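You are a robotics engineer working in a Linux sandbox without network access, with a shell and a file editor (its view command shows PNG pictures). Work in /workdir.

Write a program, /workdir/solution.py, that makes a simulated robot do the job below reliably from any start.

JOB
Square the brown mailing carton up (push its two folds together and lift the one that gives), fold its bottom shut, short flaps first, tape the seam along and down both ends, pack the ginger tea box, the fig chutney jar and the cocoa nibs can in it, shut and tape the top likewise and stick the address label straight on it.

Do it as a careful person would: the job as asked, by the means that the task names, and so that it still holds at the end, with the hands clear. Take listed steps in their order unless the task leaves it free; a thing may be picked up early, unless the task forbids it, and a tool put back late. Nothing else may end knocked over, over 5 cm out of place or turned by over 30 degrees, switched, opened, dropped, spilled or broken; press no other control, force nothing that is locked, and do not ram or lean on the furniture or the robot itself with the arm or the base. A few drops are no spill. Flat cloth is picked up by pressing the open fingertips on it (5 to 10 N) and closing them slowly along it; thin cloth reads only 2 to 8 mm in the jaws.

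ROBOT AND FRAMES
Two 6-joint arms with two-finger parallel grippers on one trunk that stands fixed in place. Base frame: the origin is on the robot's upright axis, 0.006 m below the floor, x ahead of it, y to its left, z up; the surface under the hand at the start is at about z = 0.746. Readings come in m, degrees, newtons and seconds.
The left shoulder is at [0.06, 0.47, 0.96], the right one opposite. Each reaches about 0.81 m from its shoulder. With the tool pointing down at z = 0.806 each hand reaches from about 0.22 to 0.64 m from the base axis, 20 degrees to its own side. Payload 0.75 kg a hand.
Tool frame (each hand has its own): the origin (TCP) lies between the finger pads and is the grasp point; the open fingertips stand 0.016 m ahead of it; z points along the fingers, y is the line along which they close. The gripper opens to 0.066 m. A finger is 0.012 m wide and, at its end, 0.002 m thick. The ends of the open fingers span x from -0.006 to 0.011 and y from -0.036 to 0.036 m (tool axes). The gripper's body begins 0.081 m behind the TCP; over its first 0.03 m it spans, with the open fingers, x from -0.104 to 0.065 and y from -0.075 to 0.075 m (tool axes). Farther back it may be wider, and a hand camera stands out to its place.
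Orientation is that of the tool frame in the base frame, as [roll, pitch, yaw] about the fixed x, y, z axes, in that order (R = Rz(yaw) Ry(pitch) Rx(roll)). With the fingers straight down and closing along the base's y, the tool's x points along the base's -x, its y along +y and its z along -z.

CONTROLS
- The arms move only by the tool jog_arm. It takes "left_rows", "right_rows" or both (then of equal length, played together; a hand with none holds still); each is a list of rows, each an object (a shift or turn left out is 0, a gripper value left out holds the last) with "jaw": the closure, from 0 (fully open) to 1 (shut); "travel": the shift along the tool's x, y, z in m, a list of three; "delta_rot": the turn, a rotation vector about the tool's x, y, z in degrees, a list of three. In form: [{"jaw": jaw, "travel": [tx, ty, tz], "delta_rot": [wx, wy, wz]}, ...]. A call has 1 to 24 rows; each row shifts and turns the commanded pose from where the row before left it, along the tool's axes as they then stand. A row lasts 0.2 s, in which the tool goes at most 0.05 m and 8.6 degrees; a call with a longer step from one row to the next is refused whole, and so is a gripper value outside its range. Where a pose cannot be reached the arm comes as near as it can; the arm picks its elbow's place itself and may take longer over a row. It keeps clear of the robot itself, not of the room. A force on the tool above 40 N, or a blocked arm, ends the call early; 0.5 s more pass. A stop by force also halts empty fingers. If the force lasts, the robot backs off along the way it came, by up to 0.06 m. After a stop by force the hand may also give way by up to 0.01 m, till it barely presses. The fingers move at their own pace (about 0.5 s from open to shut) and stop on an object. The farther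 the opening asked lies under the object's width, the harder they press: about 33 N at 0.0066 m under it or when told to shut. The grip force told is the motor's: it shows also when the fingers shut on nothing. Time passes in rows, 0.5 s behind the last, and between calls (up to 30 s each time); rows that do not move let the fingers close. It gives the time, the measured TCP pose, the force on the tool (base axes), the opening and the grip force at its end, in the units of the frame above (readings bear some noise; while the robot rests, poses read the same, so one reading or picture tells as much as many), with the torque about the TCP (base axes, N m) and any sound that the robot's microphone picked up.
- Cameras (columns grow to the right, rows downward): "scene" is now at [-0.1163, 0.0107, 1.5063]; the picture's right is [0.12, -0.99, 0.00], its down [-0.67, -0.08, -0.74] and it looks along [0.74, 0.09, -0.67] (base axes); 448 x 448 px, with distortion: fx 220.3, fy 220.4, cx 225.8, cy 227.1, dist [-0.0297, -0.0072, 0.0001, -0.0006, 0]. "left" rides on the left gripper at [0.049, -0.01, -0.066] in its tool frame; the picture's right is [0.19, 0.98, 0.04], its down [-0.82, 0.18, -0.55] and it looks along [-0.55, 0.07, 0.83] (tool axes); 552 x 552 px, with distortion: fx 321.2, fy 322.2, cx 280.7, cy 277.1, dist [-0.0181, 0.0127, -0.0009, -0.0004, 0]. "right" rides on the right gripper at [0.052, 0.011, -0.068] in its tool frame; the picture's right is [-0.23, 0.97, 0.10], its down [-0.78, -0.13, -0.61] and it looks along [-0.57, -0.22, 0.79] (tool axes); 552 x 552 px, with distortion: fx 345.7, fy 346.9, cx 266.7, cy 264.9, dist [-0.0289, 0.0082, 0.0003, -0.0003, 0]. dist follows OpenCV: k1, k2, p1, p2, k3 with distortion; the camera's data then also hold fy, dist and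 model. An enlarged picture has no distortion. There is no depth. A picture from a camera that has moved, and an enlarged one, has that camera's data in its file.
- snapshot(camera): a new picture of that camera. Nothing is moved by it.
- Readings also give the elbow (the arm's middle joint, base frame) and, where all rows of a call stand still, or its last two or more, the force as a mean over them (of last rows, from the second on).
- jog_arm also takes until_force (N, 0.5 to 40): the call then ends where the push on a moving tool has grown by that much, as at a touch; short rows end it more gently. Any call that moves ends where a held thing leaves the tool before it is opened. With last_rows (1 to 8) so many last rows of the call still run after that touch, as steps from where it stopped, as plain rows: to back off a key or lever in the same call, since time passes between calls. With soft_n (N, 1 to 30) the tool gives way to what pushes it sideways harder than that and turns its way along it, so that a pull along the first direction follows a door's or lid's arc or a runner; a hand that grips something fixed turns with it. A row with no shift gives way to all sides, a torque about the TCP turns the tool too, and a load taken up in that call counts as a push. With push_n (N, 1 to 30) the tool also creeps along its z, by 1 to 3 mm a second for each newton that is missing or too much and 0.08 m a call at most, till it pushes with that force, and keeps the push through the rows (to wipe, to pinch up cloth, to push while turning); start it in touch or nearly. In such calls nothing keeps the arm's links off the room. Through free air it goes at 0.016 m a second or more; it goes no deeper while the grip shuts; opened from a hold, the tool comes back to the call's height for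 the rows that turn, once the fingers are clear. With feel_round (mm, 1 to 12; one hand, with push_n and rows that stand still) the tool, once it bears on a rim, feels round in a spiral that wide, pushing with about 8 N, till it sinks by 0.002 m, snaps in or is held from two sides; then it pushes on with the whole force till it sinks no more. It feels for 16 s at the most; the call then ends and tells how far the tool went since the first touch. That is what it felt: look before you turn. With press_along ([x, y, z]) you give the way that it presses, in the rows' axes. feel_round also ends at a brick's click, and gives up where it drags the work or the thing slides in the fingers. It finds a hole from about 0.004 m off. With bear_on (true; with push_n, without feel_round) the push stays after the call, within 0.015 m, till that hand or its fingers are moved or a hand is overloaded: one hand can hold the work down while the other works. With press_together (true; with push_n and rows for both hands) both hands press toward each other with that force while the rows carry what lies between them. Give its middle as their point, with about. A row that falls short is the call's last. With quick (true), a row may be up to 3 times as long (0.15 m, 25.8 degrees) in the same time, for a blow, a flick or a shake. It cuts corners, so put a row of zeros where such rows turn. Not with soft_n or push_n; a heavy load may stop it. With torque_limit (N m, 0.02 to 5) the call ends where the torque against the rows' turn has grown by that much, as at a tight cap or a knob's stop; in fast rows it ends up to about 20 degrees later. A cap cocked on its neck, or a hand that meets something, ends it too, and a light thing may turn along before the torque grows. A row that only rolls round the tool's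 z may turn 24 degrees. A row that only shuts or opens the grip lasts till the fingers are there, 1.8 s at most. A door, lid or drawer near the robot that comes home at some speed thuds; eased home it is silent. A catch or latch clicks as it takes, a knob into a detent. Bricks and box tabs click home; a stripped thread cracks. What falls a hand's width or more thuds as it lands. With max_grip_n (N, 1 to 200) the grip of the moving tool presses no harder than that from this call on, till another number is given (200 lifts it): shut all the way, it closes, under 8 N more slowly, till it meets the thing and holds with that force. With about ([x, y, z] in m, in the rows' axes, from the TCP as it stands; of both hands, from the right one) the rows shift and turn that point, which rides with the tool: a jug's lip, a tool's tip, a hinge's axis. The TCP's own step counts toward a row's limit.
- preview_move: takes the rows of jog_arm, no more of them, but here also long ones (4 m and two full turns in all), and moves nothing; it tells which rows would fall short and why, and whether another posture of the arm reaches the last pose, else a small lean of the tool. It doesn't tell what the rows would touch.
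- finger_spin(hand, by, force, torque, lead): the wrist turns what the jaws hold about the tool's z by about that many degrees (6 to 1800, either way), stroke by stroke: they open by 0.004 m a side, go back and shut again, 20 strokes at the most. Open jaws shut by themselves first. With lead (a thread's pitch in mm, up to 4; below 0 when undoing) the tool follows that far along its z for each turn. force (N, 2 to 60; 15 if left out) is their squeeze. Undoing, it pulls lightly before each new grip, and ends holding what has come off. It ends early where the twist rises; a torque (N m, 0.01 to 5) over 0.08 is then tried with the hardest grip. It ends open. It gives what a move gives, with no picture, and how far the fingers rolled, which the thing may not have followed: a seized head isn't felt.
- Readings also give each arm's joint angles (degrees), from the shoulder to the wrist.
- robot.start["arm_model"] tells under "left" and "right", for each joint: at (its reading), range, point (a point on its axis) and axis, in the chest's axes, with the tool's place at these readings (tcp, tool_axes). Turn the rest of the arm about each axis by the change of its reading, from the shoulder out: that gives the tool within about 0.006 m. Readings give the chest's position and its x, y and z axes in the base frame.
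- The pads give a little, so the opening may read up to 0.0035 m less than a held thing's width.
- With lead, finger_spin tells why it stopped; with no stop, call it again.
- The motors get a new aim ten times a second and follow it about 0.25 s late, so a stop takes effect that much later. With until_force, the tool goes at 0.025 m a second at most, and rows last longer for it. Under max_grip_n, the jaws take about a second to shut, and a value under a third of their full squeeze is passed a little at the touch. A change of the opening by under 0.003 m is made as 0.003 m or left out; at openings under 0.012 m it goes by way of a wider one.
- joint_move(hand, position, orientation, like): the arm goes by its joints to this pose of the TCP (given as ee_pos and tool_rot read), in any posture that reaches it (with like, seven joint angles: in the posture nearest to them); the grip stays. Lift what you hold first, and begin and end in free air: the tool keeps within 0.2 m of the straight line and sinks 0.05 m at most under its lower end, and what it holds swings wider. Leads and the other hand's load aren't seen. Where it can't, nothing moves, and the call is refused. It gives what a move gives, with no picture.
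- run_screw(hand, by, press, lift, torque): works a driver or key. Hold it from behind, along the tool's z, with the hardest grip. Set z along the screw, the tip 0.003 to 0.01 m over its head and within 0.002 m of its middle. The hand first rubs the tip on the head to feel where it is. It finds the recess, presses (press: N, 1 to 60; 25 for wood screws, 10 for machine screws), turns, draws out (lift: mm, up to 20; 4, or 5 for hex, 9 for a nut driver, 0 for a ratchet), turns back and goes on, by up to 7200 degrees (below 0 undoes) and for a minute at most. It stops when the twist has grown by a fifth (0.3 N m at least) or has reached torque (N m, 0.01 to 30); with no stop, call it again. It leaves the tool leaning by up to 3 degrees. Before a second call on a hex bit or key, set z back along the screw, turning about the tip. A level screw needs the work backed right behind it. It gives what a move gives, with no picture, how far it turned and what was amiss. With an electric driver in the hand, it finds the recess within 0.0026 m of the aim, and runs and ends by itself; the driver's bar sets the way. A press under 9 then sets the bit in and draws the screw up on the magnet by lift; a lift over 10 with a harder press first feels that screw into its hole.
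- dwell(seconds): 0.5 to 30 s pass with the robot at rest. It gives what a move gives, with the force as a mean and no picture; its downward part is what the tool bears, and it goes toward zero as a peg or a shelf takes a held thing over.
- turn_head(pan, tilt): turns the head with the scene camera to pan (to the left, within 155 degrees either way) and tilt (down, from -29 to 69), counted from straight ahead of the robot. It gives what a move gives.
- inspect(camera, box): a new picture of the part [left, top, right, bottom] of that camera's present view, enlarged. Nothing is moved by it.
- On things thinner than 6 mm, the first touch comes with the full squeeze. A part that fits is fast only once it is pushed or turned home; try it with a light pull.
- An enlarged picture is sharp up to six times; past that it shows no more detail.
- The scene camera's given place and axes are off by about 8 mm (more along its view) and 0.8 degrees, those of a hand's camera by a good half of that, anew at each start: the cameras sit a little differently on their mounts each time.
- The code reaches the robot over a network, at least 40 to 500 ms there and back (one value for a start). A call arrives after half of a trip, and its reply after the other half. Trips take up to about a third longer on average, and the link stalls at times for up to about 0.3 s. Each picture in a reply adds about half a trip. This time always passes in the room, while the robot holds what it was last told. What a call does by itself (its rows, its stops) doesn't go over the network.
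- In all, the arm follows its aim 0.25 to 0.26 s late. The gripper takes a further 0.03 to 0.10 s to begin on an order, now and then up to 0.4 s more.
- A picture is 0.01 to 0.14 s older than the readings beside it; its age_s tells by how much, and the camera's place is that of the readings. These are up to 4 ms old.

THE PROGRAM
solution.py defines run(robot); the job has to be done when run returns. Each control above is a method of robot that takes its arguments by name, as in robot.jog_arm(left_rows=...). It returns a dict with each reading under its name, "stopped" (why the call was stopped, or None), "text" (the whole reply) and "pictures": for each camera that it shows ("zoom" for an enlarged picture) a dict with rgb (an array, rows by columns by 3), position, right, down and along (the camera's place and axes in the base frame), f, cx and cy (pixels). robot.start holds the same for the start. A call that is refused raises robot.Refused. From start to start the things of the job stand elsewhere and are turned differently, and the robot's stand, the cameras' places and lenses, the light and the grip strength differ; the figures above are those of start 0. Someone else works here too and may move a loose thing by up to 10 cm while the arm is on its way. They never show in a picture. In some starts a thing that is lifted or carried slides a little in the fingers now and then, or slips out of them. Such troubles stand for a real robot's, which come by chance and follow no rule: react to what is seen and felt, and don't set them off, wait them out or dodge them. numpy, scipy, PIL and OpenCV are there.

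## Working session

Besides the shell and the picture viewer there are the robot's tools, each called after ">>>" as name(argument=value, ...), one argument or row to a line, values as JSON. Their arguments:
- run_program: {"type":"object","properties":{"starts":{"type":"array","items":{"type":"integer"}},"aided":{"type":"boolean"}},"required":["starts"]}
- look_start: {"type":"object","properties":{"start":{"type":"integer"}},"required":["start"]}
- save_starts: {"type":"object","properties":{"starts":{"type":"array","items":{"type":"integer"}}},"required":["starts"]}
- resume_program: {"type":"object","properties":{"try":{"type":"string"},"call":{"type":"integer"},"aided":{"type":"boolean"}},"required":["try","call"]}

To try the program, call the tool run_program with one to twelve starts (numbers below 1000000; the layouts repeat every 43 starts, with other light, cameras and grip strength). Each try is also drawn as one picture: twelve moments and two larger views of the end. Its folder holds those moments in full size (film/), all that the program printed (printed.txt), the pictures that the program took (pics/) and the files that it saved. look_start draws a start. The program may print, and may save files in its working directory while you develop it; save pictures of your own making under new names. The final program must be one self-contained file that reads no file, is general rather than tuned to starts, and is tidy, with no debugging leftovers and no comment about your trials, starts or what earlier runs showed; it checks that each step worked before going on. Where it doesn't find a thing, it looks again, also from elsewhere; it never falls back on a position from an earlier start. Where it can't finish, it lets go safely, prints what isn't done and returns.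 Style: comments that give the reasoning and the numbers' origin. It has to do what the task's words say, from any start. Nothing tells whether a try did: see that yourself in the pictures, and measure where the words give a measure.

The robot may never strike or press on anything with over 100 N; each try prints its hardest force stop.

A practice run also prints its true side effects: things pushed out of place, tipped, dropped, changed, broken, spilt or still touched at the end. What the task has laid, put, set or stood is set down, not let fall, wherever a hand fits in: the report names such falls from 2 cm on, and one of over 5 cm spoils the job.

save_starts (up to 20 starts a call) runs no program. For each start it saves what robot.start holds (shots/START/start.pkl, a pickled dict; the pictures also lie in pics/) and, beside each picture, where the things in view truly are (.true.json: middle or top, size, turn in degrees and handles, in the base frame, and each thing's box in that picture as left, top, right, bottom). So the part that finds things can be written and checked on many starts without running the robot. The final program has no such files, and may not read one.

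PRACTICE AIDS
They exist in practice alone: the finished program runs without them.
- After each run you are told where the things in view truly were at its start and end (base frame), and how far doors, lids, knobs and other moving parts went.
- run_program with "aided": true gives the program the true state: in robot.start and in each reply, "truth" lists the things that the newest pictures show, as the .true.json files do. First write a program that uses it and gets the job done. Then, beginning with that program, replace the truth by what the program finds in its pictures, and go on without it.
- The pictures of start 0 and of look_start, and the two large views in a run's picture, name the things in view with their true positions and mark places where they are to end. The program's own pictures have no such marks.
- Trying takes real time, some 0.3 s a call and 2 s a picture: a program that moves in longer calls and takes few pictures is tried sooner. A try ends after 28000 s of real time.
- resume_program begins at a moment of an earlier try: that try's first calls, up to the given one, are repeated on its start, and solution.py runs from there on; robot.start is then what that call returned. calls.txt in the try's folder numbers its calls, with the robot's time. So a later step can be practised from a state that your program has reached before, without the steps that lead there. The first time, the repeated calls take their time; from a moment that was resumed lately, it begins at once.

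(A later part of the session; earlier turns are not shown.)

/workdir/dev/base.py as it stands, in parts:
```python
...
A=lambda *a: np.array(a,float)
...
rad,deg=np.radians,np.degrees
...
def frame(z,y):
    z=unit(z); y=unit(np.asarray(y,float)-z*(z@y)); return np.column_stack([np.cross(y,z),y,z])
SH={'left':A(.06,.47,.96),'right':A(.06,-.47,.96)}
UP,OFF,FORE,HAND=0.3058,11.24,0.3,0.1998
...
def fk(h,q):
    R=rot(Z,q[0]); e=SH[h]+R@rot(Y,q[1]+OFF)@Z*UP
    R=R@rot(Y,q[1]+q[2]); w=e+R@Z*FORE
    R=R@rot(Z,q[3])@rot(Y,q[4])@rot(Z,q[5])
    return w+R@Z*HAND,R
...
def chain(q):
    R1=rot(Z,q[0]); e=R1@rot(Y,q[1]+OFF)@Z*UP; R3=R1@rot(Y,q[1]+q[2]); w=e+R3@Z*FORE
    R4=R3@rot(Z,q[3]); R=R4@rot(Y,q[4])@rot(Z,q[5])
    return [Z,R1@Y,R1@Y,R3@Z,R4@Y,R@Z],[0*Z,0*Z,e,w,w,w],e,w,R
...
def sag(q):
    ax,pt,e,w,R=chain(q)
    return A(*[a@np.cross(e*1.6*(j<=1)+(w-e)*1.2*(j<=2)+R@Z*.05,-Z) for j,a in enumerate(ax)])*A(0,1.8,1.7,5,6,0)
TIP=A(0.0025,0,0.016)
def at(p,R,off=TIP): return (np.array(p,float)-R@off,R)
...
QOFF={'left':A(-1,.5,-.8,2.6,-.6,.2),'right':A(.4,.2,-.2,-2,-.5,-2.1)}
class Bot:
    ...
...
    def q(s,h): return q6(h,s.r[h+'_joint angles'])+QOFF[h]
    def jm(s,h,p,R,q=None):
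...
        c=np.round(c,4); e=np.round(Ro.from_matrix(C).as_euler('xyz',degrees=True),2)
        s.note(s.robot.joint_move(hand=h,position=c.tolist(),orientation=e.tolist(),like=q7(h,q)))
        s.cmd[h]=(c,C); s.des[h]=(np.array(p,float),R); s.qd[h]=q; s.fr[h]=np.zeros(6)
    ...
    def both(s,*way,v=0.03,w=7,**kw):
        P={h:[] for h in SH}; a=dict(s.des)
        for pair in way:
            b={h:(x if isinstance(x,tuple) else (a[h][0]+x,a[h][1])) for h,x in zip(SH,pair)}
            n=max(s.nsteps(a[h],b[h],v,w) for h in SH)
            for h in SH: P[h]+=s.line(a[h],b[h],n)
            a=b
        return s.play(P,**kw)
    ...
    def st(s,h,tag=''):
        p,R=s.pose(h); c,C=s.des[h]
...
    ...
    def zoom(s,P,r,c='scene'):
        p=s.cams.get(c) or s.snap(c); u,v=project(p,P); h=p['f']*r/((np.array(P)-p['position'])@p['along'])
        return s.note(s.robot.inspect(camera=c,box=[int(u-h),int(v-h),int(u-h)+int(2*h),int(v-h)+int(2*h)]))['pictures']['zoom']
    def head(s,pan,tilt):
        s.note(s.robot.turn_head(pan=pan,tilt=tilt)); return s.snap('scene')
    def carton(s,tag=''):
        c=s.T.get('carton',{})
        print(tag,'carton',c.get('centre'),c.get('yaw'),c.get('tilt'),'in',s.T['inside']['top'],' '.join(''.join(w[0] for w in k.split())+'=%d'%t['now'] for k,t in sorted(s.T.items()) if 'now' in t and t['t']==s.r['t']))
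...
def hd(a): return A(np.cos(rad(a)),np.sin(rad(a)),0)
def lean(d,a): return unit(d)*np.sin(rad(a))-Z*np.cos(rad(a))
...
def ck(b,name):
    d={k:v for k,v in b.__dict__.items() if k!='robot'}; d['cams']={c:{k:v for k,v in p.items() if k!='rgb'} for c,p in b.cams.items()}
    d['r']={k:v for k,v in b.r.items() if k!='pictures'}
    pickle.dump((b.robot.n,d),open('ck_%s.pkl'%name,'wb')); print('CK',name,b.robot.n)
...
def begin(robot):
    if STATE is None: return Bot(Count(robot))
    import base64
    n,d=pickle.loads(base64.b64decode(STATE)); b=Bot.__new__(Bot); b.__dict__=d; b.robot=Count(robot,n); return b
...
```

```bash
cd /workdir; ls; ls dev tools runs; cat dev/base.py
```

```text
__pycache__
dev
pics
runs
shots
solution.py
start0
tools
dev:
base.py
calib_off.py
e1.py
e2.py
e3.py
e4.py
e5.py

runs:
002_start0
003_start0
004_start0
005_start0
006_start17
007_start16
007_start3
008_start16
009_start16
009_start5
010_start16
011_start16

tools:
last.sh
mk.sh
mont.py
import numpy as np, pickle, cv2
from scipy.spatial.transform import Rotation as Ro
np.set_printoptions(precision=4,suppress=True,linewidth=170)
A=lambda *a: np.array(a,float)
X,Y,Z=np.eye(3)
rad,deg=np.radians,np.degrees
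def unit(v): v=np.asarray(v,float); return v/np.linalg.norm(v)
def rot(axis,a): return Ro.from_rotvec(unit(axis)*rad(a)).as_matrix()
def frame(z,y):
    z=unit(z); y=unit(np.asarray(y,float)-z*(z@y)); return np.column_stack([np.cross(y,z),y,z])
SH={'left':A(.06,.47,.96),'right':A(.06,-.47,.96)}
UP,OFF,FORE,HAND=0.3058,11.24,0.3,0.1998
LO=A(-175,-104,2,-175,-105,-175); HI=A(175,70,178,175,126,175)
def q6(h,ja):
    q=np.array(ja,float)[[0,1,3,4,5,6]]
    return q*(A(-1,1,1,-1,1,-1) if h=='left' else 1)
def q7(h,q):
    q=np.array(q)*(A(-1,1,1,-1,1,-1) if h=='left' else 1)
    return [float(v) for v in np.insert(q,2,0)]
def fk(h,q):
    R=rot(Z,q[0]); e=SH[h]+R@rot(Y,q[1]+OFF)@Z*UP
    R=R@rot(Y,q[1]+q[2]); w=e+R@Z*FORE
    R=R@rot(Z,q[3])@rot(Y,q[4])@rot(Z,q[5])
    return w+R@Z*HAND,R
def ik(h,p,R):
    d=p-R[:,2]*HAND-SH[h]; L=np.linalg.norm(d)
    if L>UP+FORE-0.002: return []
    q1=deg(np.arctan2(d[1],d[0])); a=deg(np.arctan2(np.hypot(d[0],d[1]),d[2]))
    b=deg(np.arccos((UP**2+L*L-FORE**2)/(2*UP*L))); c=deg(np.arccos((FORE**2+L*L-UP**2)/(2*FORE*L)))
    q2=a-b-OFF; q3=a+c-q2
    W=(rot(Z,q1)@rot(Y,q2+q3)).T@R
    out=[]
    for s in (1,-1):
        q=A(q1,q2,q3,deg(np.arctan2(s*W[1,2],s*W[0,2])),s*deg(np.arccos(np.clip(W[2,2],-1,1))),deg(np.arctan2(s*W[2,1],-s*W[2,0])))
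        if np.all(q>=LO) and np.all(q<=HI): out.append(q)
    return out
def project(p,P):
    d=np.asarray(P,float)-p['position']; z=d@p['along']
    x=(d@p['right'])/z; y=(d@p['down'])/z
    if 'dist' in p:
        k1,k2,p1,p2,k3=p['dist']; r2=x*x+y*y; g=1+k1*r2+k2*r2*r2
        x,y=x*g+2*p1*x*y+p2*(r2+2*x*x),y*g+p1*(r2+2*y*y)+2*p2*x*y
    return np.stack([p['cx']+p['f']*x,p['cy']+p.get('fy',p['f'])*y],-1)
def chain(q):
    R1=rot(Z,q[0]); e=R1@rot(Y,q[1]+OFF)@Z*UP; R3=R1@rot(Y,q[1]+q[2]); w=e+R3@Z*FORE
    R4=R3@rot(Z,q[3]); R=R4@rot(Y,q[4])@rot(Z,q[5])
    return [Z,R1@Y,R1@Y,R3@Z,R4@Y,R@Z],[0*Z,0*Z,e,w,w,w],e,w,R
FRIC=A(.22,.95,.42,.2,.25,.2)
def sag(q):
    ax,pt,e,w,R=chain(q)
    return A(*[a@np.cross(e*1.6*(j<=1)+(w-e)*1.2*(j<=2)+R@Z*.05,-Z) for j,a in enumerate(ax)])*A(0,1.8,1.7,5,6,0)
TIP=A(0.0025,0,0.016)
def at(p,R,off=TIP): return (np.array(p,float)-R@off,R)
def near(h,p,R,q):
    S=ik(h,p,R)
    if not S: raise RuntimeError('no ik %s %s %s'%(h,p,R[:,2]))
    return min(S,key=lambda s:np.abs(s-q).max())
QOFF={'left':A(-1,.5,-.8,2.6,-.6,.2),'right':A(.4,.2,-.2,-2,-.5,-2.1)}
class Bot:
    def __init__(s,robot):
        s.robot=robot; s.r=robot.start; s.cams=dict(robot.start['pictures']); s.T={}
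        if 'left_ee_pos' not in s.r: s.r=robot.dwell(seconds=.5)
        s.cmd={};s.des={};s.qd={};s.fr={}
        for h in SH: s.sync(h)
        s.note(s.r)
    def sync(s,h):
        s.des[h]=s.pose(h); s.cmd[h]=fk(h,s.q(h)-QOFF[h]-sag(s.q(h))); s.qd[h]=s.q(h); s.fr[h]=np.zeros(6)
    def note(s,r):
        if 'left_ee_pos' in r: s.r=r
        for t in r.get('truth',[]) or []: s.T[t['name'].replace('brown mailing ','').replace('carton ','')]=dict(t,t=s.r['t'])
        for l in r['text'].split('\n'):
            if 'reach' in l or not l.startswith(('left','right','chest','head','t:','taken')) and 'times; it has' not in l: print('   TXT',l[:200])
        return r
    def pose(s,h): return fk(h,s.q(h))
    def read(s,h): return np.array(s.r[h+'_ee_pos']),Ro.from_euler('xyz',s.r[h+'_tool_rot'],degrees=True).as_matrix()
    def q(s,h): return q6(h,s.r[h+'_joint angles'])+QOFF[h]
    def jm(s,h,p,R,q=None):
        q=near(h,p,R,s.qd[h] if q is None else q); c,C=fk(h,q-sag(q)-QOFF[h])
        c=np.round(c,4); e=np.round(Ro.from_matrix(C).as_euler('xyz',degrees=True),2)
        s.note(s.robot.joint_move(hand=h,position=c.tolist(),orientation=e.tolist(),like=q7(h,q)))
        s.cmd[h]=(c,C); s.des[h]=(np.array(p,float),R); s.qd[h]=q; s.fr[h]=np.zeros(6)
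    def play(s,paths,jaw={},**kw):
        n=max(len(v) for v in paths.values()); C={h:[] for h in paths}; last=dict(s.cmd)
        for i in range(n):
            nxt={}
            for h,path in paths.items():
                s.des[h]=path[min(i,len(path)-1)]
                q=near(h,*s.des[h],s.qd[h]); s.fr[h]=np.clip(s.fr[h]+5*(q-s.qd[h]),-FRIC,FRIC); s.qd[h]=q
                nxt[h]=fk(h,q-sag(q)+s.fr[h]-QOFF[h])
            m=max(s.nsteps(last[h],nxt[h],.049,8.4) for h in paths)
            for h in paths: C[h]+=s.line(last[h],nxt[h],m); last[h]=nxt[h]
        for i in range(0,len(C[h]),24):
            args={}
            for h,path in C.items():
                rows=[]
                for p,R in path[i:i+24]:
                    p0,R0=s.cmd[h]
                    row={'travel':(R0.T@(p-p0)).tolist(),'delta_rot':Ro.from_matrix(R0.T@R).as_rotvec(degrees=True).tolist()}
                    if h in jaw: row['jaw']=jaw[h]
                    rows.append(row); s.cmd[h]=(p,R)
                args[h+'_rows']=rows
            r=s.note(s.robot.jog_arm(**args,**kw))
            if r['stopped']:
                for h in paths: s.sync(h)
                break
        return r
    def line(s,a,b,n):
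        w=Ro.from_matrix(a[1].T@b[1]).as_rotvec()
        return [(a[0]+(b[0]-a[0])*k/n,a[1]@Ro.from_rotvec(w*k/n).as_matrix()) for k in range(1,n+1)]
    def nsteps(s,a,b,v,w=8):
        return max(1,int(np.ceil(max(np.linalg.norm(b[0]-a[0])/v,deg(Ro.from_matrix(a[1].T@b[1]).magnitude())/w))))
    def go(s,h,*way,v=0.03,w=7,jaw=None,**kw):
        path=[]; a=s.des[h]
        for b in way:
            if not isinstance(b,tuple): b=(np.array(b,float),a[1])
            path+=s.line(a,b,s.nsteps(a,b,v,w)); a=b
        return s.play({h:path},{} if jaw is None else {h:jaw},**kw)
    def by(s,h,d,**kw): return s.go(h,s.des[h][0]+d,**kw)
    def both(s,*way,v=0.03,w=7,**kw):
        P={h:[] for h in SH}; a=dict(s.des)
        for pair in way:
            b={h:(x if isinstance(x,tuple) else (a[h][0]+x,a[h][1])) for h,x in zip(SH,pair)}
            n=max(s.nsteps(a[h],b[h],v,w) for h in SH)
            for h in SH: P[h]+=s.line(a[h],b[h],n)
            a=b
        return s.play(P,**kw)
    def grip(s,h,j,**kw): return s.play({h:[s.des[h]]},{h:j},**kw)
    def st(s,h,tag=''):
        p,R=s.pose(h); c,C=s.des[h]
        print(tag,h[0],'t',s.r['t'],'err',np.round((p-c)*1000,1),'rot',np.round(Ro.from_matrix(R@C.T).as_rotvec(degrees=True),1),'F',s.r[h+'_force'],'w',s.r[h+'_grip_width'])
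    def snap(s,c):
        p=s.note(s.robot.snapshot(camera=c))['pictures'][c]; s.cams[c]=p; return p
    def zoom(s,P,r,c='scene'):
        p=s.cams.get(c) or s.snap(c); u,v=project(p,P); h=p['f']*r/((np.array(P)-p['position'])@p['along'])
        return s.note(s.robot.inspect(camera=c,box=[int(u-h),int(v-h),int(u-h)+int(2*h),int(v-h)+int(2*h)]))['pictures']['zoom']
    def head(s,pan,tilt):
        s.note(s.robot.turn_head(pan=pan,tilt=tilt)); return s.snap('scene')
    def carton(s,tag=''):
        c=s.T.get('carton',{})
        print(tag,'carton',c.get('centre'),c.get('yaw'),c.get('tilt'),'in',s.T['inside']['top'],' '.join(''.join(w[0] for w in k.split())+'=%d'%t['now'] for k,t in sorted(s.T.items()) if 'now' in t and t['t']==s.r['t']))
DOWN=frame(-Z,Y)
def hd(a): return A(np.cos(rad(a)),np.sin(rad(a)),0)
def lean(d,a): return unit(d)*np.sin(rad(a))-Z*np.cos(rad(a))
class Count:
    def __init__(s,robot,n=0): s._r=robot; s.n=n; s.start=robot.start; s.Refused=robot.Refused
    def __getattr__(s,k):
        def f(**kw):
            s.n+=1
            return getattr(s._r,k)(**kw)
        return f
def ck(b,name):
    d={k:v for k,v in b.__dict__.items() if k!='robot'}; d['cams']={c:{k:v for k,v in p.items() if k!='rgb'} for c,p in b.cams.items()}
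    d['r']={k:v for k,v in b.r.items() if k!='pictures'}
    pickle.dump((b.robot.n,d),open('ck_%s.pkl'%name,'wb')); print('CK',name,b.robot.n)
STATE=None
def begin(robot):
    if STATE is None: return Bot(Count(robot))
    import base64
    n,d=pickle.loads(base64.b64decode(STATE)); b=Bot.__new__(Bot); b.__dict__=d; b.robot=Count(robot,n); return b
LOW=A(.009,0,.016)
```

```bash
cd /workdir; cat dev/e4.py; cat tools/mk.sh; cat tools/last.sh; cat tools/mont.py
```

```text
def run(robot):
    b=begin(robot); c=b.T['carton']; zt=b.zt=c['foot_top_z'][0]
    u=hd(c['yaw']); v=np.cross(Z,u); C=A(*c['centre'][:2],zt)
    b.head(-15,52)
    def look(tag): b.zoom(C+u*.05+Z*.08,.27); b.carton(tag); b.st('left'); b.st('right')
    RL=lambda a: frame(lean(u,35+a*.22),v); RR=lambda a: frame(lean(-u,max(0,17-a*.3)),-v)
    L=C-u*.11; F=C+u*.26; SIDE=A(-.005,0,.008)
    b.jm('left',*at(L-u*.015+Z*.1,RL(0))); b.jm('right',*at(F+u*.015+Z*.1,RR(0)))
    b.both((at(L-u*.018,RL(0),LOW),at(F+u*.02+Z*.011,RR(0),SIDE)),v=.01); b.st('left'); b.st('right')
    def arc(a,sq=.004):
        s=u*.04*min(a,60)/60
        return (at(L-u*.002+s+Z*.001,RL(a),LOW),at(C+s+u*(.11-sq+.003)+(u*np.cos(rad(a))+Z*np.sin(rad(a)))*.146+Z*.006*(1-a/120),RR(a),SIDE))
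    b.both(arc(2),v=.003); look('touch')
    for a0,a1 in [(3,15),(15,60),(60,100)]:
        b.both(*[arc(a) for a in np.arange(a0,a1+.1,1 if a0<10 else 2.5)]); look('arc%d'%a1)
    b.by('right',u*.06+Z*.01,v=.005); look('rel')
    b.by('left',-u*.03+Z*.05,v=.005); look('rel')
    ck(b,'sq')
#!/bin/bash
# mk.sh script [checkpoint file]
cd /workdir; cat dev/base.py > solution.py
[ -n "$2" ] && echo "STATE='$(base64 -w0 $2)'" >> solution.py
cat $1 >> solution.py; python3 -m py_compile solution.py
#!/bin/bash
# montage of the last run's pictures: last.sh cols size [pattern]
cd /workdir; R=$(ls -d runs/* | tail -1); tools/mont.py /tmp/m.png ${1:-4} ${2:-448} $(ls $R/pics/*.png | grep -v '/000_' | grep -E "${3:-zoom|left|right}"); echo $R; date
#!/usr/bin/env python3
# usage: mont.py out cols size files...
import sys,os
from PIL import Image,ImageDraw
out,cols,size=sys.argv[1],int(sys.argv[2]),int(sys.argv[3]); fs=sys.argv[4:]
rows=(len(fs)+cols-1)//cols
W=Image.new('RGB',(cols*size,rows*size))
for i,f in enumerate(fs):
    im=Image.open(f).convert('RGB'); s=size/max(im.size); im=im.resize((int(im.width*s),int(im.height*s)),Image.LANCZOS)
    d=ImageDraw.Draw(im); d.rectangle((0,0,110,12),fill=(0,0,0)); d.text((2,0),os.path.basename(f)[:-4],fill=(255,255,0))
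    W.paste(im,((i%cols)*size,(i//cols)*size))
W.save(out)
```

```bash
cd /workdir; ls runs/010_start16 runs/010_start16/pics runs/011_start16/pics; cat runs/010_start16/printed.txt; cat runs/011_start16/printed.txt; python3 -c "
import json
for t in json.load(open('shots/16/pics/'+sorted(__import__('os').listdir('shots/16/pics'))[-1])): print(t)
" | cut -c1-600; ls shots/16/pics
```

```text
runs/010_start16:
calls.txt
film
film.png
pics
printed.txt
solution.py

runs/010_start16/pics:
000_left.json
000_left.png
000_right.json
000_right.png
000_scene.json
000_scene.png
002_scene.json
002_scene.png
009_zoom.json
009_zoom.png
010_zoom.json
010_zoom.png
011_zoom.json
011_zoom.png
013_zoom.json
013_zoom.png
016_zoom.json
016_zoom.png
019_zoom.json
019_zoom.png
021_zoom.json
021_zoom.png
024_zoom.json
024_zoom.png

runs/011_start16/pics:
000_left.json
000_left.png
000_right.json
000_right.png
000_scene.json
000_scene.png
002_scene.json
002_scene.png
008_zoom.json
008_zoom.png
011_zoom.json
011_zoom.png
014_zoom.json
014_zoom.png
016_zoom.json
016_zoom.png
019_zoom.json
019_zoom.png
021_zoom.json
021_zoom.png
 l t 10.8 err [ 2.1 -2.7 12.4] rot [-0.8 -0.5 -0. ] F [-14.9, 11.7, 13.8] w 0.0659
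 r t 10.8 err [-0.8 -1.2 -0. ] rot [-0.   0.2  0. ] F [-7.6, 2.7, 5.6] w 0.0659
touch carton [0.448, -0.128, 0.739] -101.0 0 in [0.404, -0.119, 0.815] bbf=0 btf=0 bw=178 fbf=0 ftf=0 lbf=0 ltf=0 lw=2 rbf=0
 l t 13.4 err [10.   8.8  2.6] rot [ 0.4 -1.4  0.1] F [-14.4, 21.8, 9.0] w 0.0659
 r t 13.4 err [ 0.9 -8.5 -0.2] rot [-0.2  0.1 -0.7] F [3.1, -15.4, 4.4] w 0.0659
arc15 carton [0.454, -0.124, 0.739] -101.0 0 in [0.41, -0.116, 0.815] bbf=0 btf=0 bw=166 fbf=0 ftf=0 lbf=0 ltf=0 lw=13 rbf=0
 l t 18.3 err [15.1 13.2  2.8] rot [ 0.5 -1.4  0.6] F [-10.7, 23.3, 10.3] w 0.0659
 r t 18.3 err [  2.6 -16.5  -3.2] rot [-1.5 -1.2 -0.5] F [1.1, -26.4, -5.6] w 0.0659
arc45 carton [0.454, -0.124, 0.739] -100.0 0 in [0.41, -0.116, 0.815] bbf=0 btf=0 bw=133 fbf=0 ftf=0 lbf=0 ltf=0 lw=46 rbf=0 rtf=0
 l t 22.0 err [15.3 14.5  2.7] rot [ 0.6 -2.  -0.3] F [-8.1, 23.3, 12.8] w 0.0659
 r t 22.0 err [  9.3 -14.3  12.3] rot [-0.1 -1.9 -1.9] F [-5.6, -23.8, 16.0] w 0.0659
arc90 carton [0.452, -0.128, 0.793] -101.0 30 in [0.415, -0.083, 0.859] bbf=0 btf=0 bw=143 fbf=0 ftf=0 lbf=0 ltf=0 lw=36 rbf=0 rtf=0 rw=36
 l t 26.9 err [1.6 1.7 1.3] rot [ 0.2 -0.4 -0.2] F [-9.3, 10.8, 5.0] w 0.0659
 r t 26.9 err [ 0.1 -0.9 -1.3] rot [-0.2  0.1  0. ] F [-9.4, -2.5, 4.1] w 0.0659
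rel carton [0.45, -0.137, 0.772] -101.0 18 in [0.41, -0.106, 0.845] bbf=0 btf=0 bw=144 fbf=0 lbf=0 ltf=0 lw=36 rbf=0 rtf=0 rw=36
 l t 31.7 err [0.8 0.8 1.5] rot [ 0.2 -0.4 -0.3] F [-10.8, 9.2, 4.6] w 0.0659
 r t 31.7 err [-0.1 -0.  -1.3] rot [-0.1  0.3  0.1] F [8.9, 0.5, -7.3] w 0.0659
wait carton [0.45, -0.137, 0.772] -101.0 18 in [0.41, -0.106, 0.845] bbf=0 btf=0 bw=144 fbf=0 lbf=0 ltf=0 lw=36 rbf=0 rtf=0 rw=36
 l t 42.8 err [0.8 0.8 1.5] rot [ 0.2 -0.4 -0.3] F [-9.3, 9.1, 6.0] w 0.0659
 r t 42.8 err [-0.1 -0.  -1.3] rot [-0.1  0.3  0.1] F [7.6, 0.4, -7.3] w 0.0659
 l t 9.6 err [-0.7 -0.9  1.2] rot [-0.2 -0.3 -0.4] F [-11.6, 10.6, 4.9] w 0.0659
 r t 9.6 err [ 0.7 -0.   0. ] rot [-0.   0.1  0. ] F [1.7, -0.4, 9.5] w 0.0659
   TXT stops so far: 1, the hardest at 44 N
   TXT stopped in row 7 (right hand): the force on the tool passed its limit at 44 N (the readings are from after the stop); the commanded pose is now the measured one
touch carton [0.44, -0.135, 0.739] -101.0 0 in [0.396, -0.126, 0.815] bbf=0 btf=0 bw=178 fbf=0 ftf=0 lbf=0 ltf=0 lw=2 rbf=0
 l t 11.8 err [0. 0. 0.] rot [0. 0. 0.] F [7.7, -6.9, -0.9] w 0.0659
 r t 11.8 err [0. 0. 0.] rot [0. 0. 0.] F [1.4, -1.1, 3.8] w 0.0659
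   TXT stops so far: 1, the hardest at 44 N
arc15 carton [0.443, -0.139, 0.747] -102.0 4 in [0.401, -0.124, 0.824] bbf=0 btf=0 bw=178 fbf=0 ftf=0 lbf=0 ltf=0 lw=2 rbf=0
 l t 15.5 err [8.  5.3 4. ] rot [-0.1 -1.  -0. ] F [2.6, 3.2, 5.6] w 0.0659
 r t 15.5 err [-0.9 -4.4 -2.8] rot [-0.   0.4 -0.6] F [-3.9, -6.1, -8.2] w 0.0659
   TXT stops so far: 2, the hardest at 44 N
   TXT stopped in row 18 (left hand): the force on the tool passed its limit at 40 N (the readings are from after the stop); the commanded pose is now the measured one
arc60 carton [0.45, -0.145, 0.77] -102.0 17 in [0.411, -0.114, 0.844] bbf=0 btf=0 bw=178 fbf=0 ftf=0 lbf=0 ltf=0 lw=2 rbf=0
 l t 20.1 err [0. 0. 0.] rot [0. 0. 0.] F [0.0, 1.1, 1.6] w 0.0659
 r t 20.1 err [0. 0. 0.] rot [0. 0. 0.] F [5.5, 1.3, 2.6] w 0.0659
   TXT stops so far: 3, the hardest at 44 N
   TXT stopped in row 3 (left hand): the force on the tool passed its limit at 40 N (the readings are from after the stop); the commanded pose is now the measured one
arc100 carton [0.453, -0.145, 0.772] -102.0 18 in [0.414, -0.113, 0.845] bbf=0 btf=0 bw=178 fbf=0 ftf=0 lbf=0 ltf=0 lw=2 rbf=0
 l t 21.8 err [0. 0. 0.] rot [0. 0. 0.] F [1.6, 0.6, 2.0] w 0.0659
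 r t 21.8 err [0. 0. 0.] rot [0. 0. 0.] F [5.9, 1.0, 1.6] w 0.0659
   TXT stops so far: 3, the hardest at 44 N
rel carton [0.451, -0.152, 0.739] -102.0 0 in [0.408, -0.143, 0.815] bbf=0 bw=178 fbf=0 ftf=0 lbf=0 ltf=0 lw=2 rbf=0
 l t 25.6 err [-0.3  0.3 -0.8] rot [ 0.4 -0.6 -0.5] F [2.9, -1.1, -0.2] w 0.0659
 r t 25.6 err [-2.3 -0.9 -2.4] rot [ 0.   0.4 -0.2] F [10.9, 1.4, -3.5] w 0.0659
   TXT stops so far: 3, the hardest at 44 N
rel carton [0.451, -0.152, 0.739] -102.0 0 in [0.408, -0.143, 0.815] bbf=0 bw=178 fbf=0 ftf=0 lbf=0 ltf=0 lw=2 rbf=0
 l t 29.1 err [-2.8  0.3 -7.7] rot [ 0.6 -0.2 -0.6] F [15.0, -11.6, -6.4] w 0.0659
 r t 29.1 err [-3.  -1.6 -2.9] rot [-0.   0.5 -0.3] F [11.1, 1.0, -3.9] w 0.0659
CK sq 17
time_s
things
000_left.json
000_left.png
000_left.true.json
000_right.json
000_right.png
000_right.true.json
000_scene.json
000_scene.png
000_scene.true.json
```

View /workdir/start0/pics/000_scene.png

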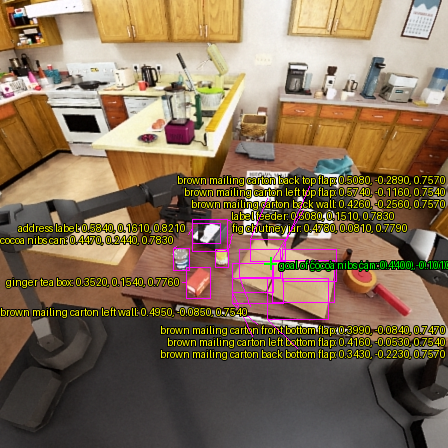

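```bash
cd /workdir; tools/mont.py /tmp/m.png 4 448 runs/010_start16/pics/*zoom.png; python3 -c "
import json
d=json.load(open('shots/16/pics/000_scene.true.json'))
for t in d['things']: print(t)
" | cut -c1-700; ls runs/002_start0/pics runs/003_start0/pics runs/004_start0/pics runs/005_start0/pics runs/006_start17/pics | grep -v json | tr '\n' ' '
```

```text
{'name': 'brown mailing carton', 'centre': [0.44, -0.133, 0.739], 'size': [0.22, 0.101, 0.004], 'yaw': -101.0, 'tilt': 0, 'foot_top_z': [0.737, 0.74]}
{'name': 'ginger tea box', 'centre': [0.271, 0.129, 0.766], 'size': [0.085, 0.042, 0.057], 'yaw': -34.0, 'tilt': 0, 'foot_top_z': [0.737, 0.794], 'box': [194, 245, 222, 277]}
{'name': 'brown mailing carton inside', 'top': [0.396, -0.124, 0.815], 'size': [0.208, 0.138], 'yaw': -101.0}
{'name': 'fig chutney jar', 'centre': [0.41, 0.119, 0.77], 'size': [0.052, 0.052, 0.066], 'yaw': -80.0, 'tilt': 0, 'foot_top_z': [0.737, 0.803], 'box': [210, 218, 225, 239]}
{'name': 'cocoa nibs can', 'centre': [0.339, 0.207, 0.77], 'size': [0.058, 0.058, 0.067], 'yaw': -114.0, 'tilt': 0, 'foot_top_z': [0.737, 0.803], 'box': [180, 228, 199, 254]}
{'name': 'address label', 'centre': [0.537, 0.135, 0.812], 'size': [0.076, 0.114, 0.0], 'yaw': -70.0, 'tilt': 0, 'foot_top_z': [0.811, 0.813], 'box': [206, 183, 232, 207]}
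{'name': 'brown mailing carton front bottom flap', 'centre': [0.352, -0.116, 0.739], 'handles': [[0.33, -0.075, 0.739]], 'moves': 'turns', 'axis': [0.19, 0.98, 0.0], 'pivot': [0.39, -0.123, 0.739], 'now': 0.0, 'shut_open': [90.0, 0.0], 'box': [250, 248, 312, 273]}
{'name': 'brown mailing carton back bottom flap', 'centre': [0.324, -0.263, 0.748], 'handles': [[0.288, -0.293, 0.748]], 'moves': 'turns', 'axis': [-0.19, -0.98, 0.0], 'pivot': [0.362, -0.27, 0.748], 'now': 0.0, 'shut_open': [90.0, 0.0], 'box': [293, 247, 360, 285]}
{'name': 'brown mailing carton back wall', 'centre': [0.412, -0.28, 0.748], 'moves': 'turns', 'axis': [-0.98, 0.19, 0.0], 'pivot': [0.391, -0.388, 0.746], 'now': 178.0, 'shut_open': [90.0, 0.0], 'box': [295, 225, 361, 265]}
{'name': 'brown mailing carton left bottom flap', 'centre': [0.363, -0.082, 0.745], 'handles': [[0.329, -0.1, 0.746]], 'moves': 'turns', 'axis': [-0.19, -0.98, 0.03], 'pivot': [0.4, -0.089, 0.745], 'now': 0.0, 'shut_open': [90.0, 0.0], 'box': [250, 236, 295, 264]}
{'name': 'brown mailing carton left wall', 'centre': [0.446, -0.098, 0.745], 'moves': 'turns', 'axis': [-0.98, 0.19, 0.0], 'pivot': [0.432, -0.172, 0.746], 'now': 2.0, 'shut_open': [90.0, 0.0], 'box': [255, 217, 300, 246]}
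{'name': 'brown mailing carton front top flap', 'centre': [0.527, -0.149, 0.739], 'handles': [[0.556, -0.155, 0.739]], 'moves': 'turns', 'axis': [-0.19, -0.98, 0.0], 'pivot': [0.489, -0.142, 0.739], 'now': 0.0, 'shut_open': [90.0, 0.0]}
{'name': 'brown mailing carton back top flap', 'centre': [0.499, -0.296, 0.748], 'handles': [[0.528, -0.302, 0.748]], 'moves': 'turns', 'axis': [0.19, 0.98, 0.0], 'pivot': [0.461, -0.289, 0.748], 'now': 0.0, 'shut_open': [90.0, 0.0], 'box': [302, 211, 360, 240]}
{'name': 'brown mailing carton left top flap', 'centre': [0.53, -0.114, 0.745], 'handles': [[0.559, -0.12, 0.745]], 'moves': 'turns', 'axis': [0.19, 0.98, -0.03], 'pivot': [0.492, -0.107, 0.745], 'now': 0.0, 'shut_open': [90.0, 0.0], 'box': [262, 203, 303, 226]}
{'name': 'label feeder', 'centre': [0.561, 0.144, 0.774], 'size': [0.12, 0.118, 0.075], 'yaw': -70.0, 'tilt': 0, 'foot_top_z': [0.737, 0.812], 'box': [200, 178, 236, 214]}
{'name': 'carton leaflet', 'centre': [0.695, -0.222, 0.87], 'size': [0.42, 0.193, 0.265], 'yaw': -92.0, 'tilt': 0, 'foot_top_z': [0.737, 1.002], 'box': [256, 120, 375, 212]}
runs/002_start0/pics: 000_left.png 000_right.png 000_scene.png 005_scene.png 006_zoom.png  runs/003_start0/pics: 000_left.png 000_right.png 000_scene.png 005_scene.png 006_zoom.png 007_zoom.png 008_zoom.png 010_right.png 012_right.png 015_left.png 017_left.png  runs/004_start0/pics: 000_left.png 000_right.png 000_scene.png 004_scene.png 005_zoom.png 006_zoom.png 007_zoom.png 010_right.png 011_zoom.png 016_right.png 017_zoom.png 022_right.png 023_zoom.png 028_right.png 029_zoom.png  runs/005_start0/pics: 000_left.png 000_right.png 000_scene.png  runs/006_start17/pics: 000_left.png 000_right.png 000_scene.png 003_scene.png 006_zoom.png 009_zoom.png 012_zoom.png 014_zoom.png 018_scene.png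 
```

View /tmp/m.png

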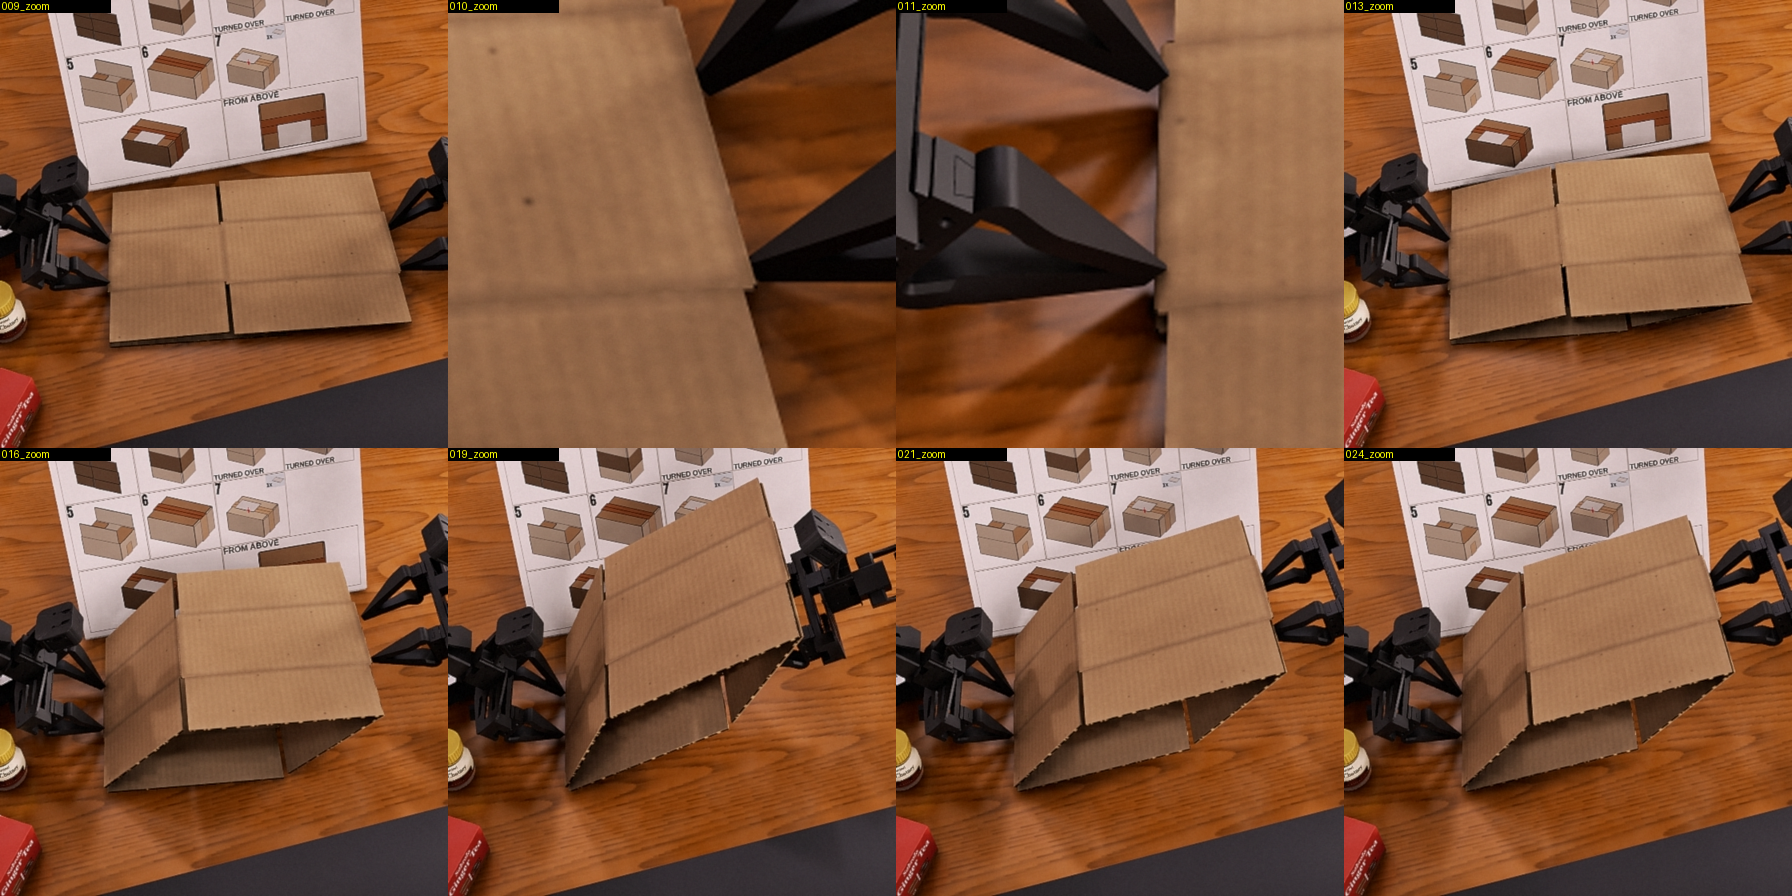

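```bash
cd /workdir; python3 - <<'E'
s=open('dev/base.py').read()
s=s.replace("s.cmd={};s.des={};s.qd={};s.fr={}","s.cmd={};s.des={};s.qd={};s.fr={};s.log=[];s.F={h:np.zeros(3) for h in SH}")
s=s.replace("        if 'left_ee_pos' in r: s.r=r\n","        if 'left_ee_pos' in r: s.r=r; s.log.append((dict(s.cmd),{k:v for k,v in r.items() if k.startswith(('left','right'))}))\n")
s=s.replace("nxt[h]=fk(h,q-sag(q)+s.fr[h]-QOFF[h])","nxt[h]=fk(h,q-sag(q)+s.fr[h]-QOFF[h]+bend(q,s.F[h]))")
s=s.replace("s.des[h]=path[min(i,len(path)-1)]","e=path[min(i,len(path)-1)]; s.des[h]=e[:2]; s.F[h]=e[2] if len(e)>2 else 0*Z")
s=s.replace("TIP=A(0.0025","KP=A(150,265,227,78,37,10)\ndef jac(q):\n    ax,pt,e,w,R=chain(q); p=w+R@Z*(HAND+.016)\n    return np.array([np.cross(a,p-o) for a,o in zip(ax,pt)])\ndef bend(q,F): return deg(jac(q)@F/KP)\nTIP=A(0.0025")
s=s.replace("def at(p,R,off=TIP): return (np.array(p,float)-R@off,R)","def at(p,R,off=TIP,F=0*Z): return (np.array(p,float)-R@off,R,F)")
s=s.replace("""        return [(a[0]+(b[0]-a[0])*k/n,a[1]@Ro.from_rotvec(w*k/n).as_matrix()) for k in range(1,n+1)]""","""        Fa,Fb=[x[2] if len(x)>2 else 0*Z for x in (a,b)]
        return [(a[0]+(b[0]-a[0])*k/n,a[1]@Ro.from_rotvec(w*k/n).as_matrix(),Fa+(Fb-Fa)*k/n) for k in range(1,n+1)]""")
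s=s.replace("""        return max(1,int(np.ceil(max(np.linalg.norm(b[0]-a[0])/v,""","""        Fa,Fb=[x[2] if len(x)>2 else 0*Z for x in (a,b)]
        return max(1,int(np.ceil(max(np.linalg.norm(Fb-Fa)/3,np.linalg.norm(b[0]-a[0])/v,""")
s=s.replace("path=[]; a=s.des[h]\n","path=[]; a=s.des[h]+(s.F[h],)\n")
s=s.replace("a=dict(s.des)\n","a={h:s.des[h]+(s.F[h],) for h in SH}\n")
s=s.replace("s.qd[h]=s.q(h); s.fr[h]=np.zeros(6)","s.qd[h]=s.q(h); s.fr[h]=np.zeros(6); s.F[h]=0*Z")
s=s.replace("s.qd[h]=q; s.fr[h]=np.zeros(6)","s.qd[h]=q; s.fr[h]=np.zeros(6); s.F[h]=0*Z")
s=s.replace("def jm(s,h,p,R,q=None):","def jm(s,h,p,R,F=None,q=None):")
s=s.replace("def ck(b,name):\n","def ck(b,name):\n    pickle.dump(b.log,open('log_%s.pkl'%name,'wb')); b.log=[]\n")
open('dev/base.py','w').write(s)
E
cat > dev/e6.py <<'E'
def run(robot):
    b=begin(robot); c=b.T['carton']; zt=b.zt=c['foot_top_z'][0]
    u=hd(c['yaw']); v=np.cross(Z,u); C=A(*c['centre'][:2],zt)
    b.head(-15,52)
    def look(tag): b.zoom(C+u*.05+Z*.08,.27); b.carton(tag); b.st('left'); b.st('right')
    RL=frame(lean(u,25),v); RR=frame(lean(-u,46),-v)
    L=C-u*.1104; F=C+u*.2607; UPC=A(-.003,0,.016)
    b.jm('left',*at(L-u*.015+Z*.1,RL,UPC)); b.jm('right',*at(F+u*.015+Z*.1,RR,UPC))
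    b.both((at(L-u*.01+Z*.005,RL,UPC,-3*Z),at(F+u*.01+Z*.0087,RR,UPC,-3*Z)),v=.01); b.st('left'); b.st('right')
    ck(b,'pre')
    for f in (8,14,20,26):
        b.both((at(L+Z*.005,RL,UPC,-3*Z+f*u),at(F+Z*.0087,RR,UPC,-3*Z-f*u)),v=.003); look('push%d'%f)
        b.both((at(L+Z*.005,RL,UPC,-3*Z+f*u),at(F+Z*.025-u*.001,RR,UPC,-f*u)),v=.003); look('lift%d'%f)
        if b.T['left wall']['now']>4: break
        b.both((at(L+Z*.005,RL,UPC,-3*Z+f*u),at(F+Z*.0087,RR,UPC,-3*Z-f*u)),v=.003)
    ck(b,'sq')
E
tools/mk.sh dev/e6.py
```

```text
(no output)
```

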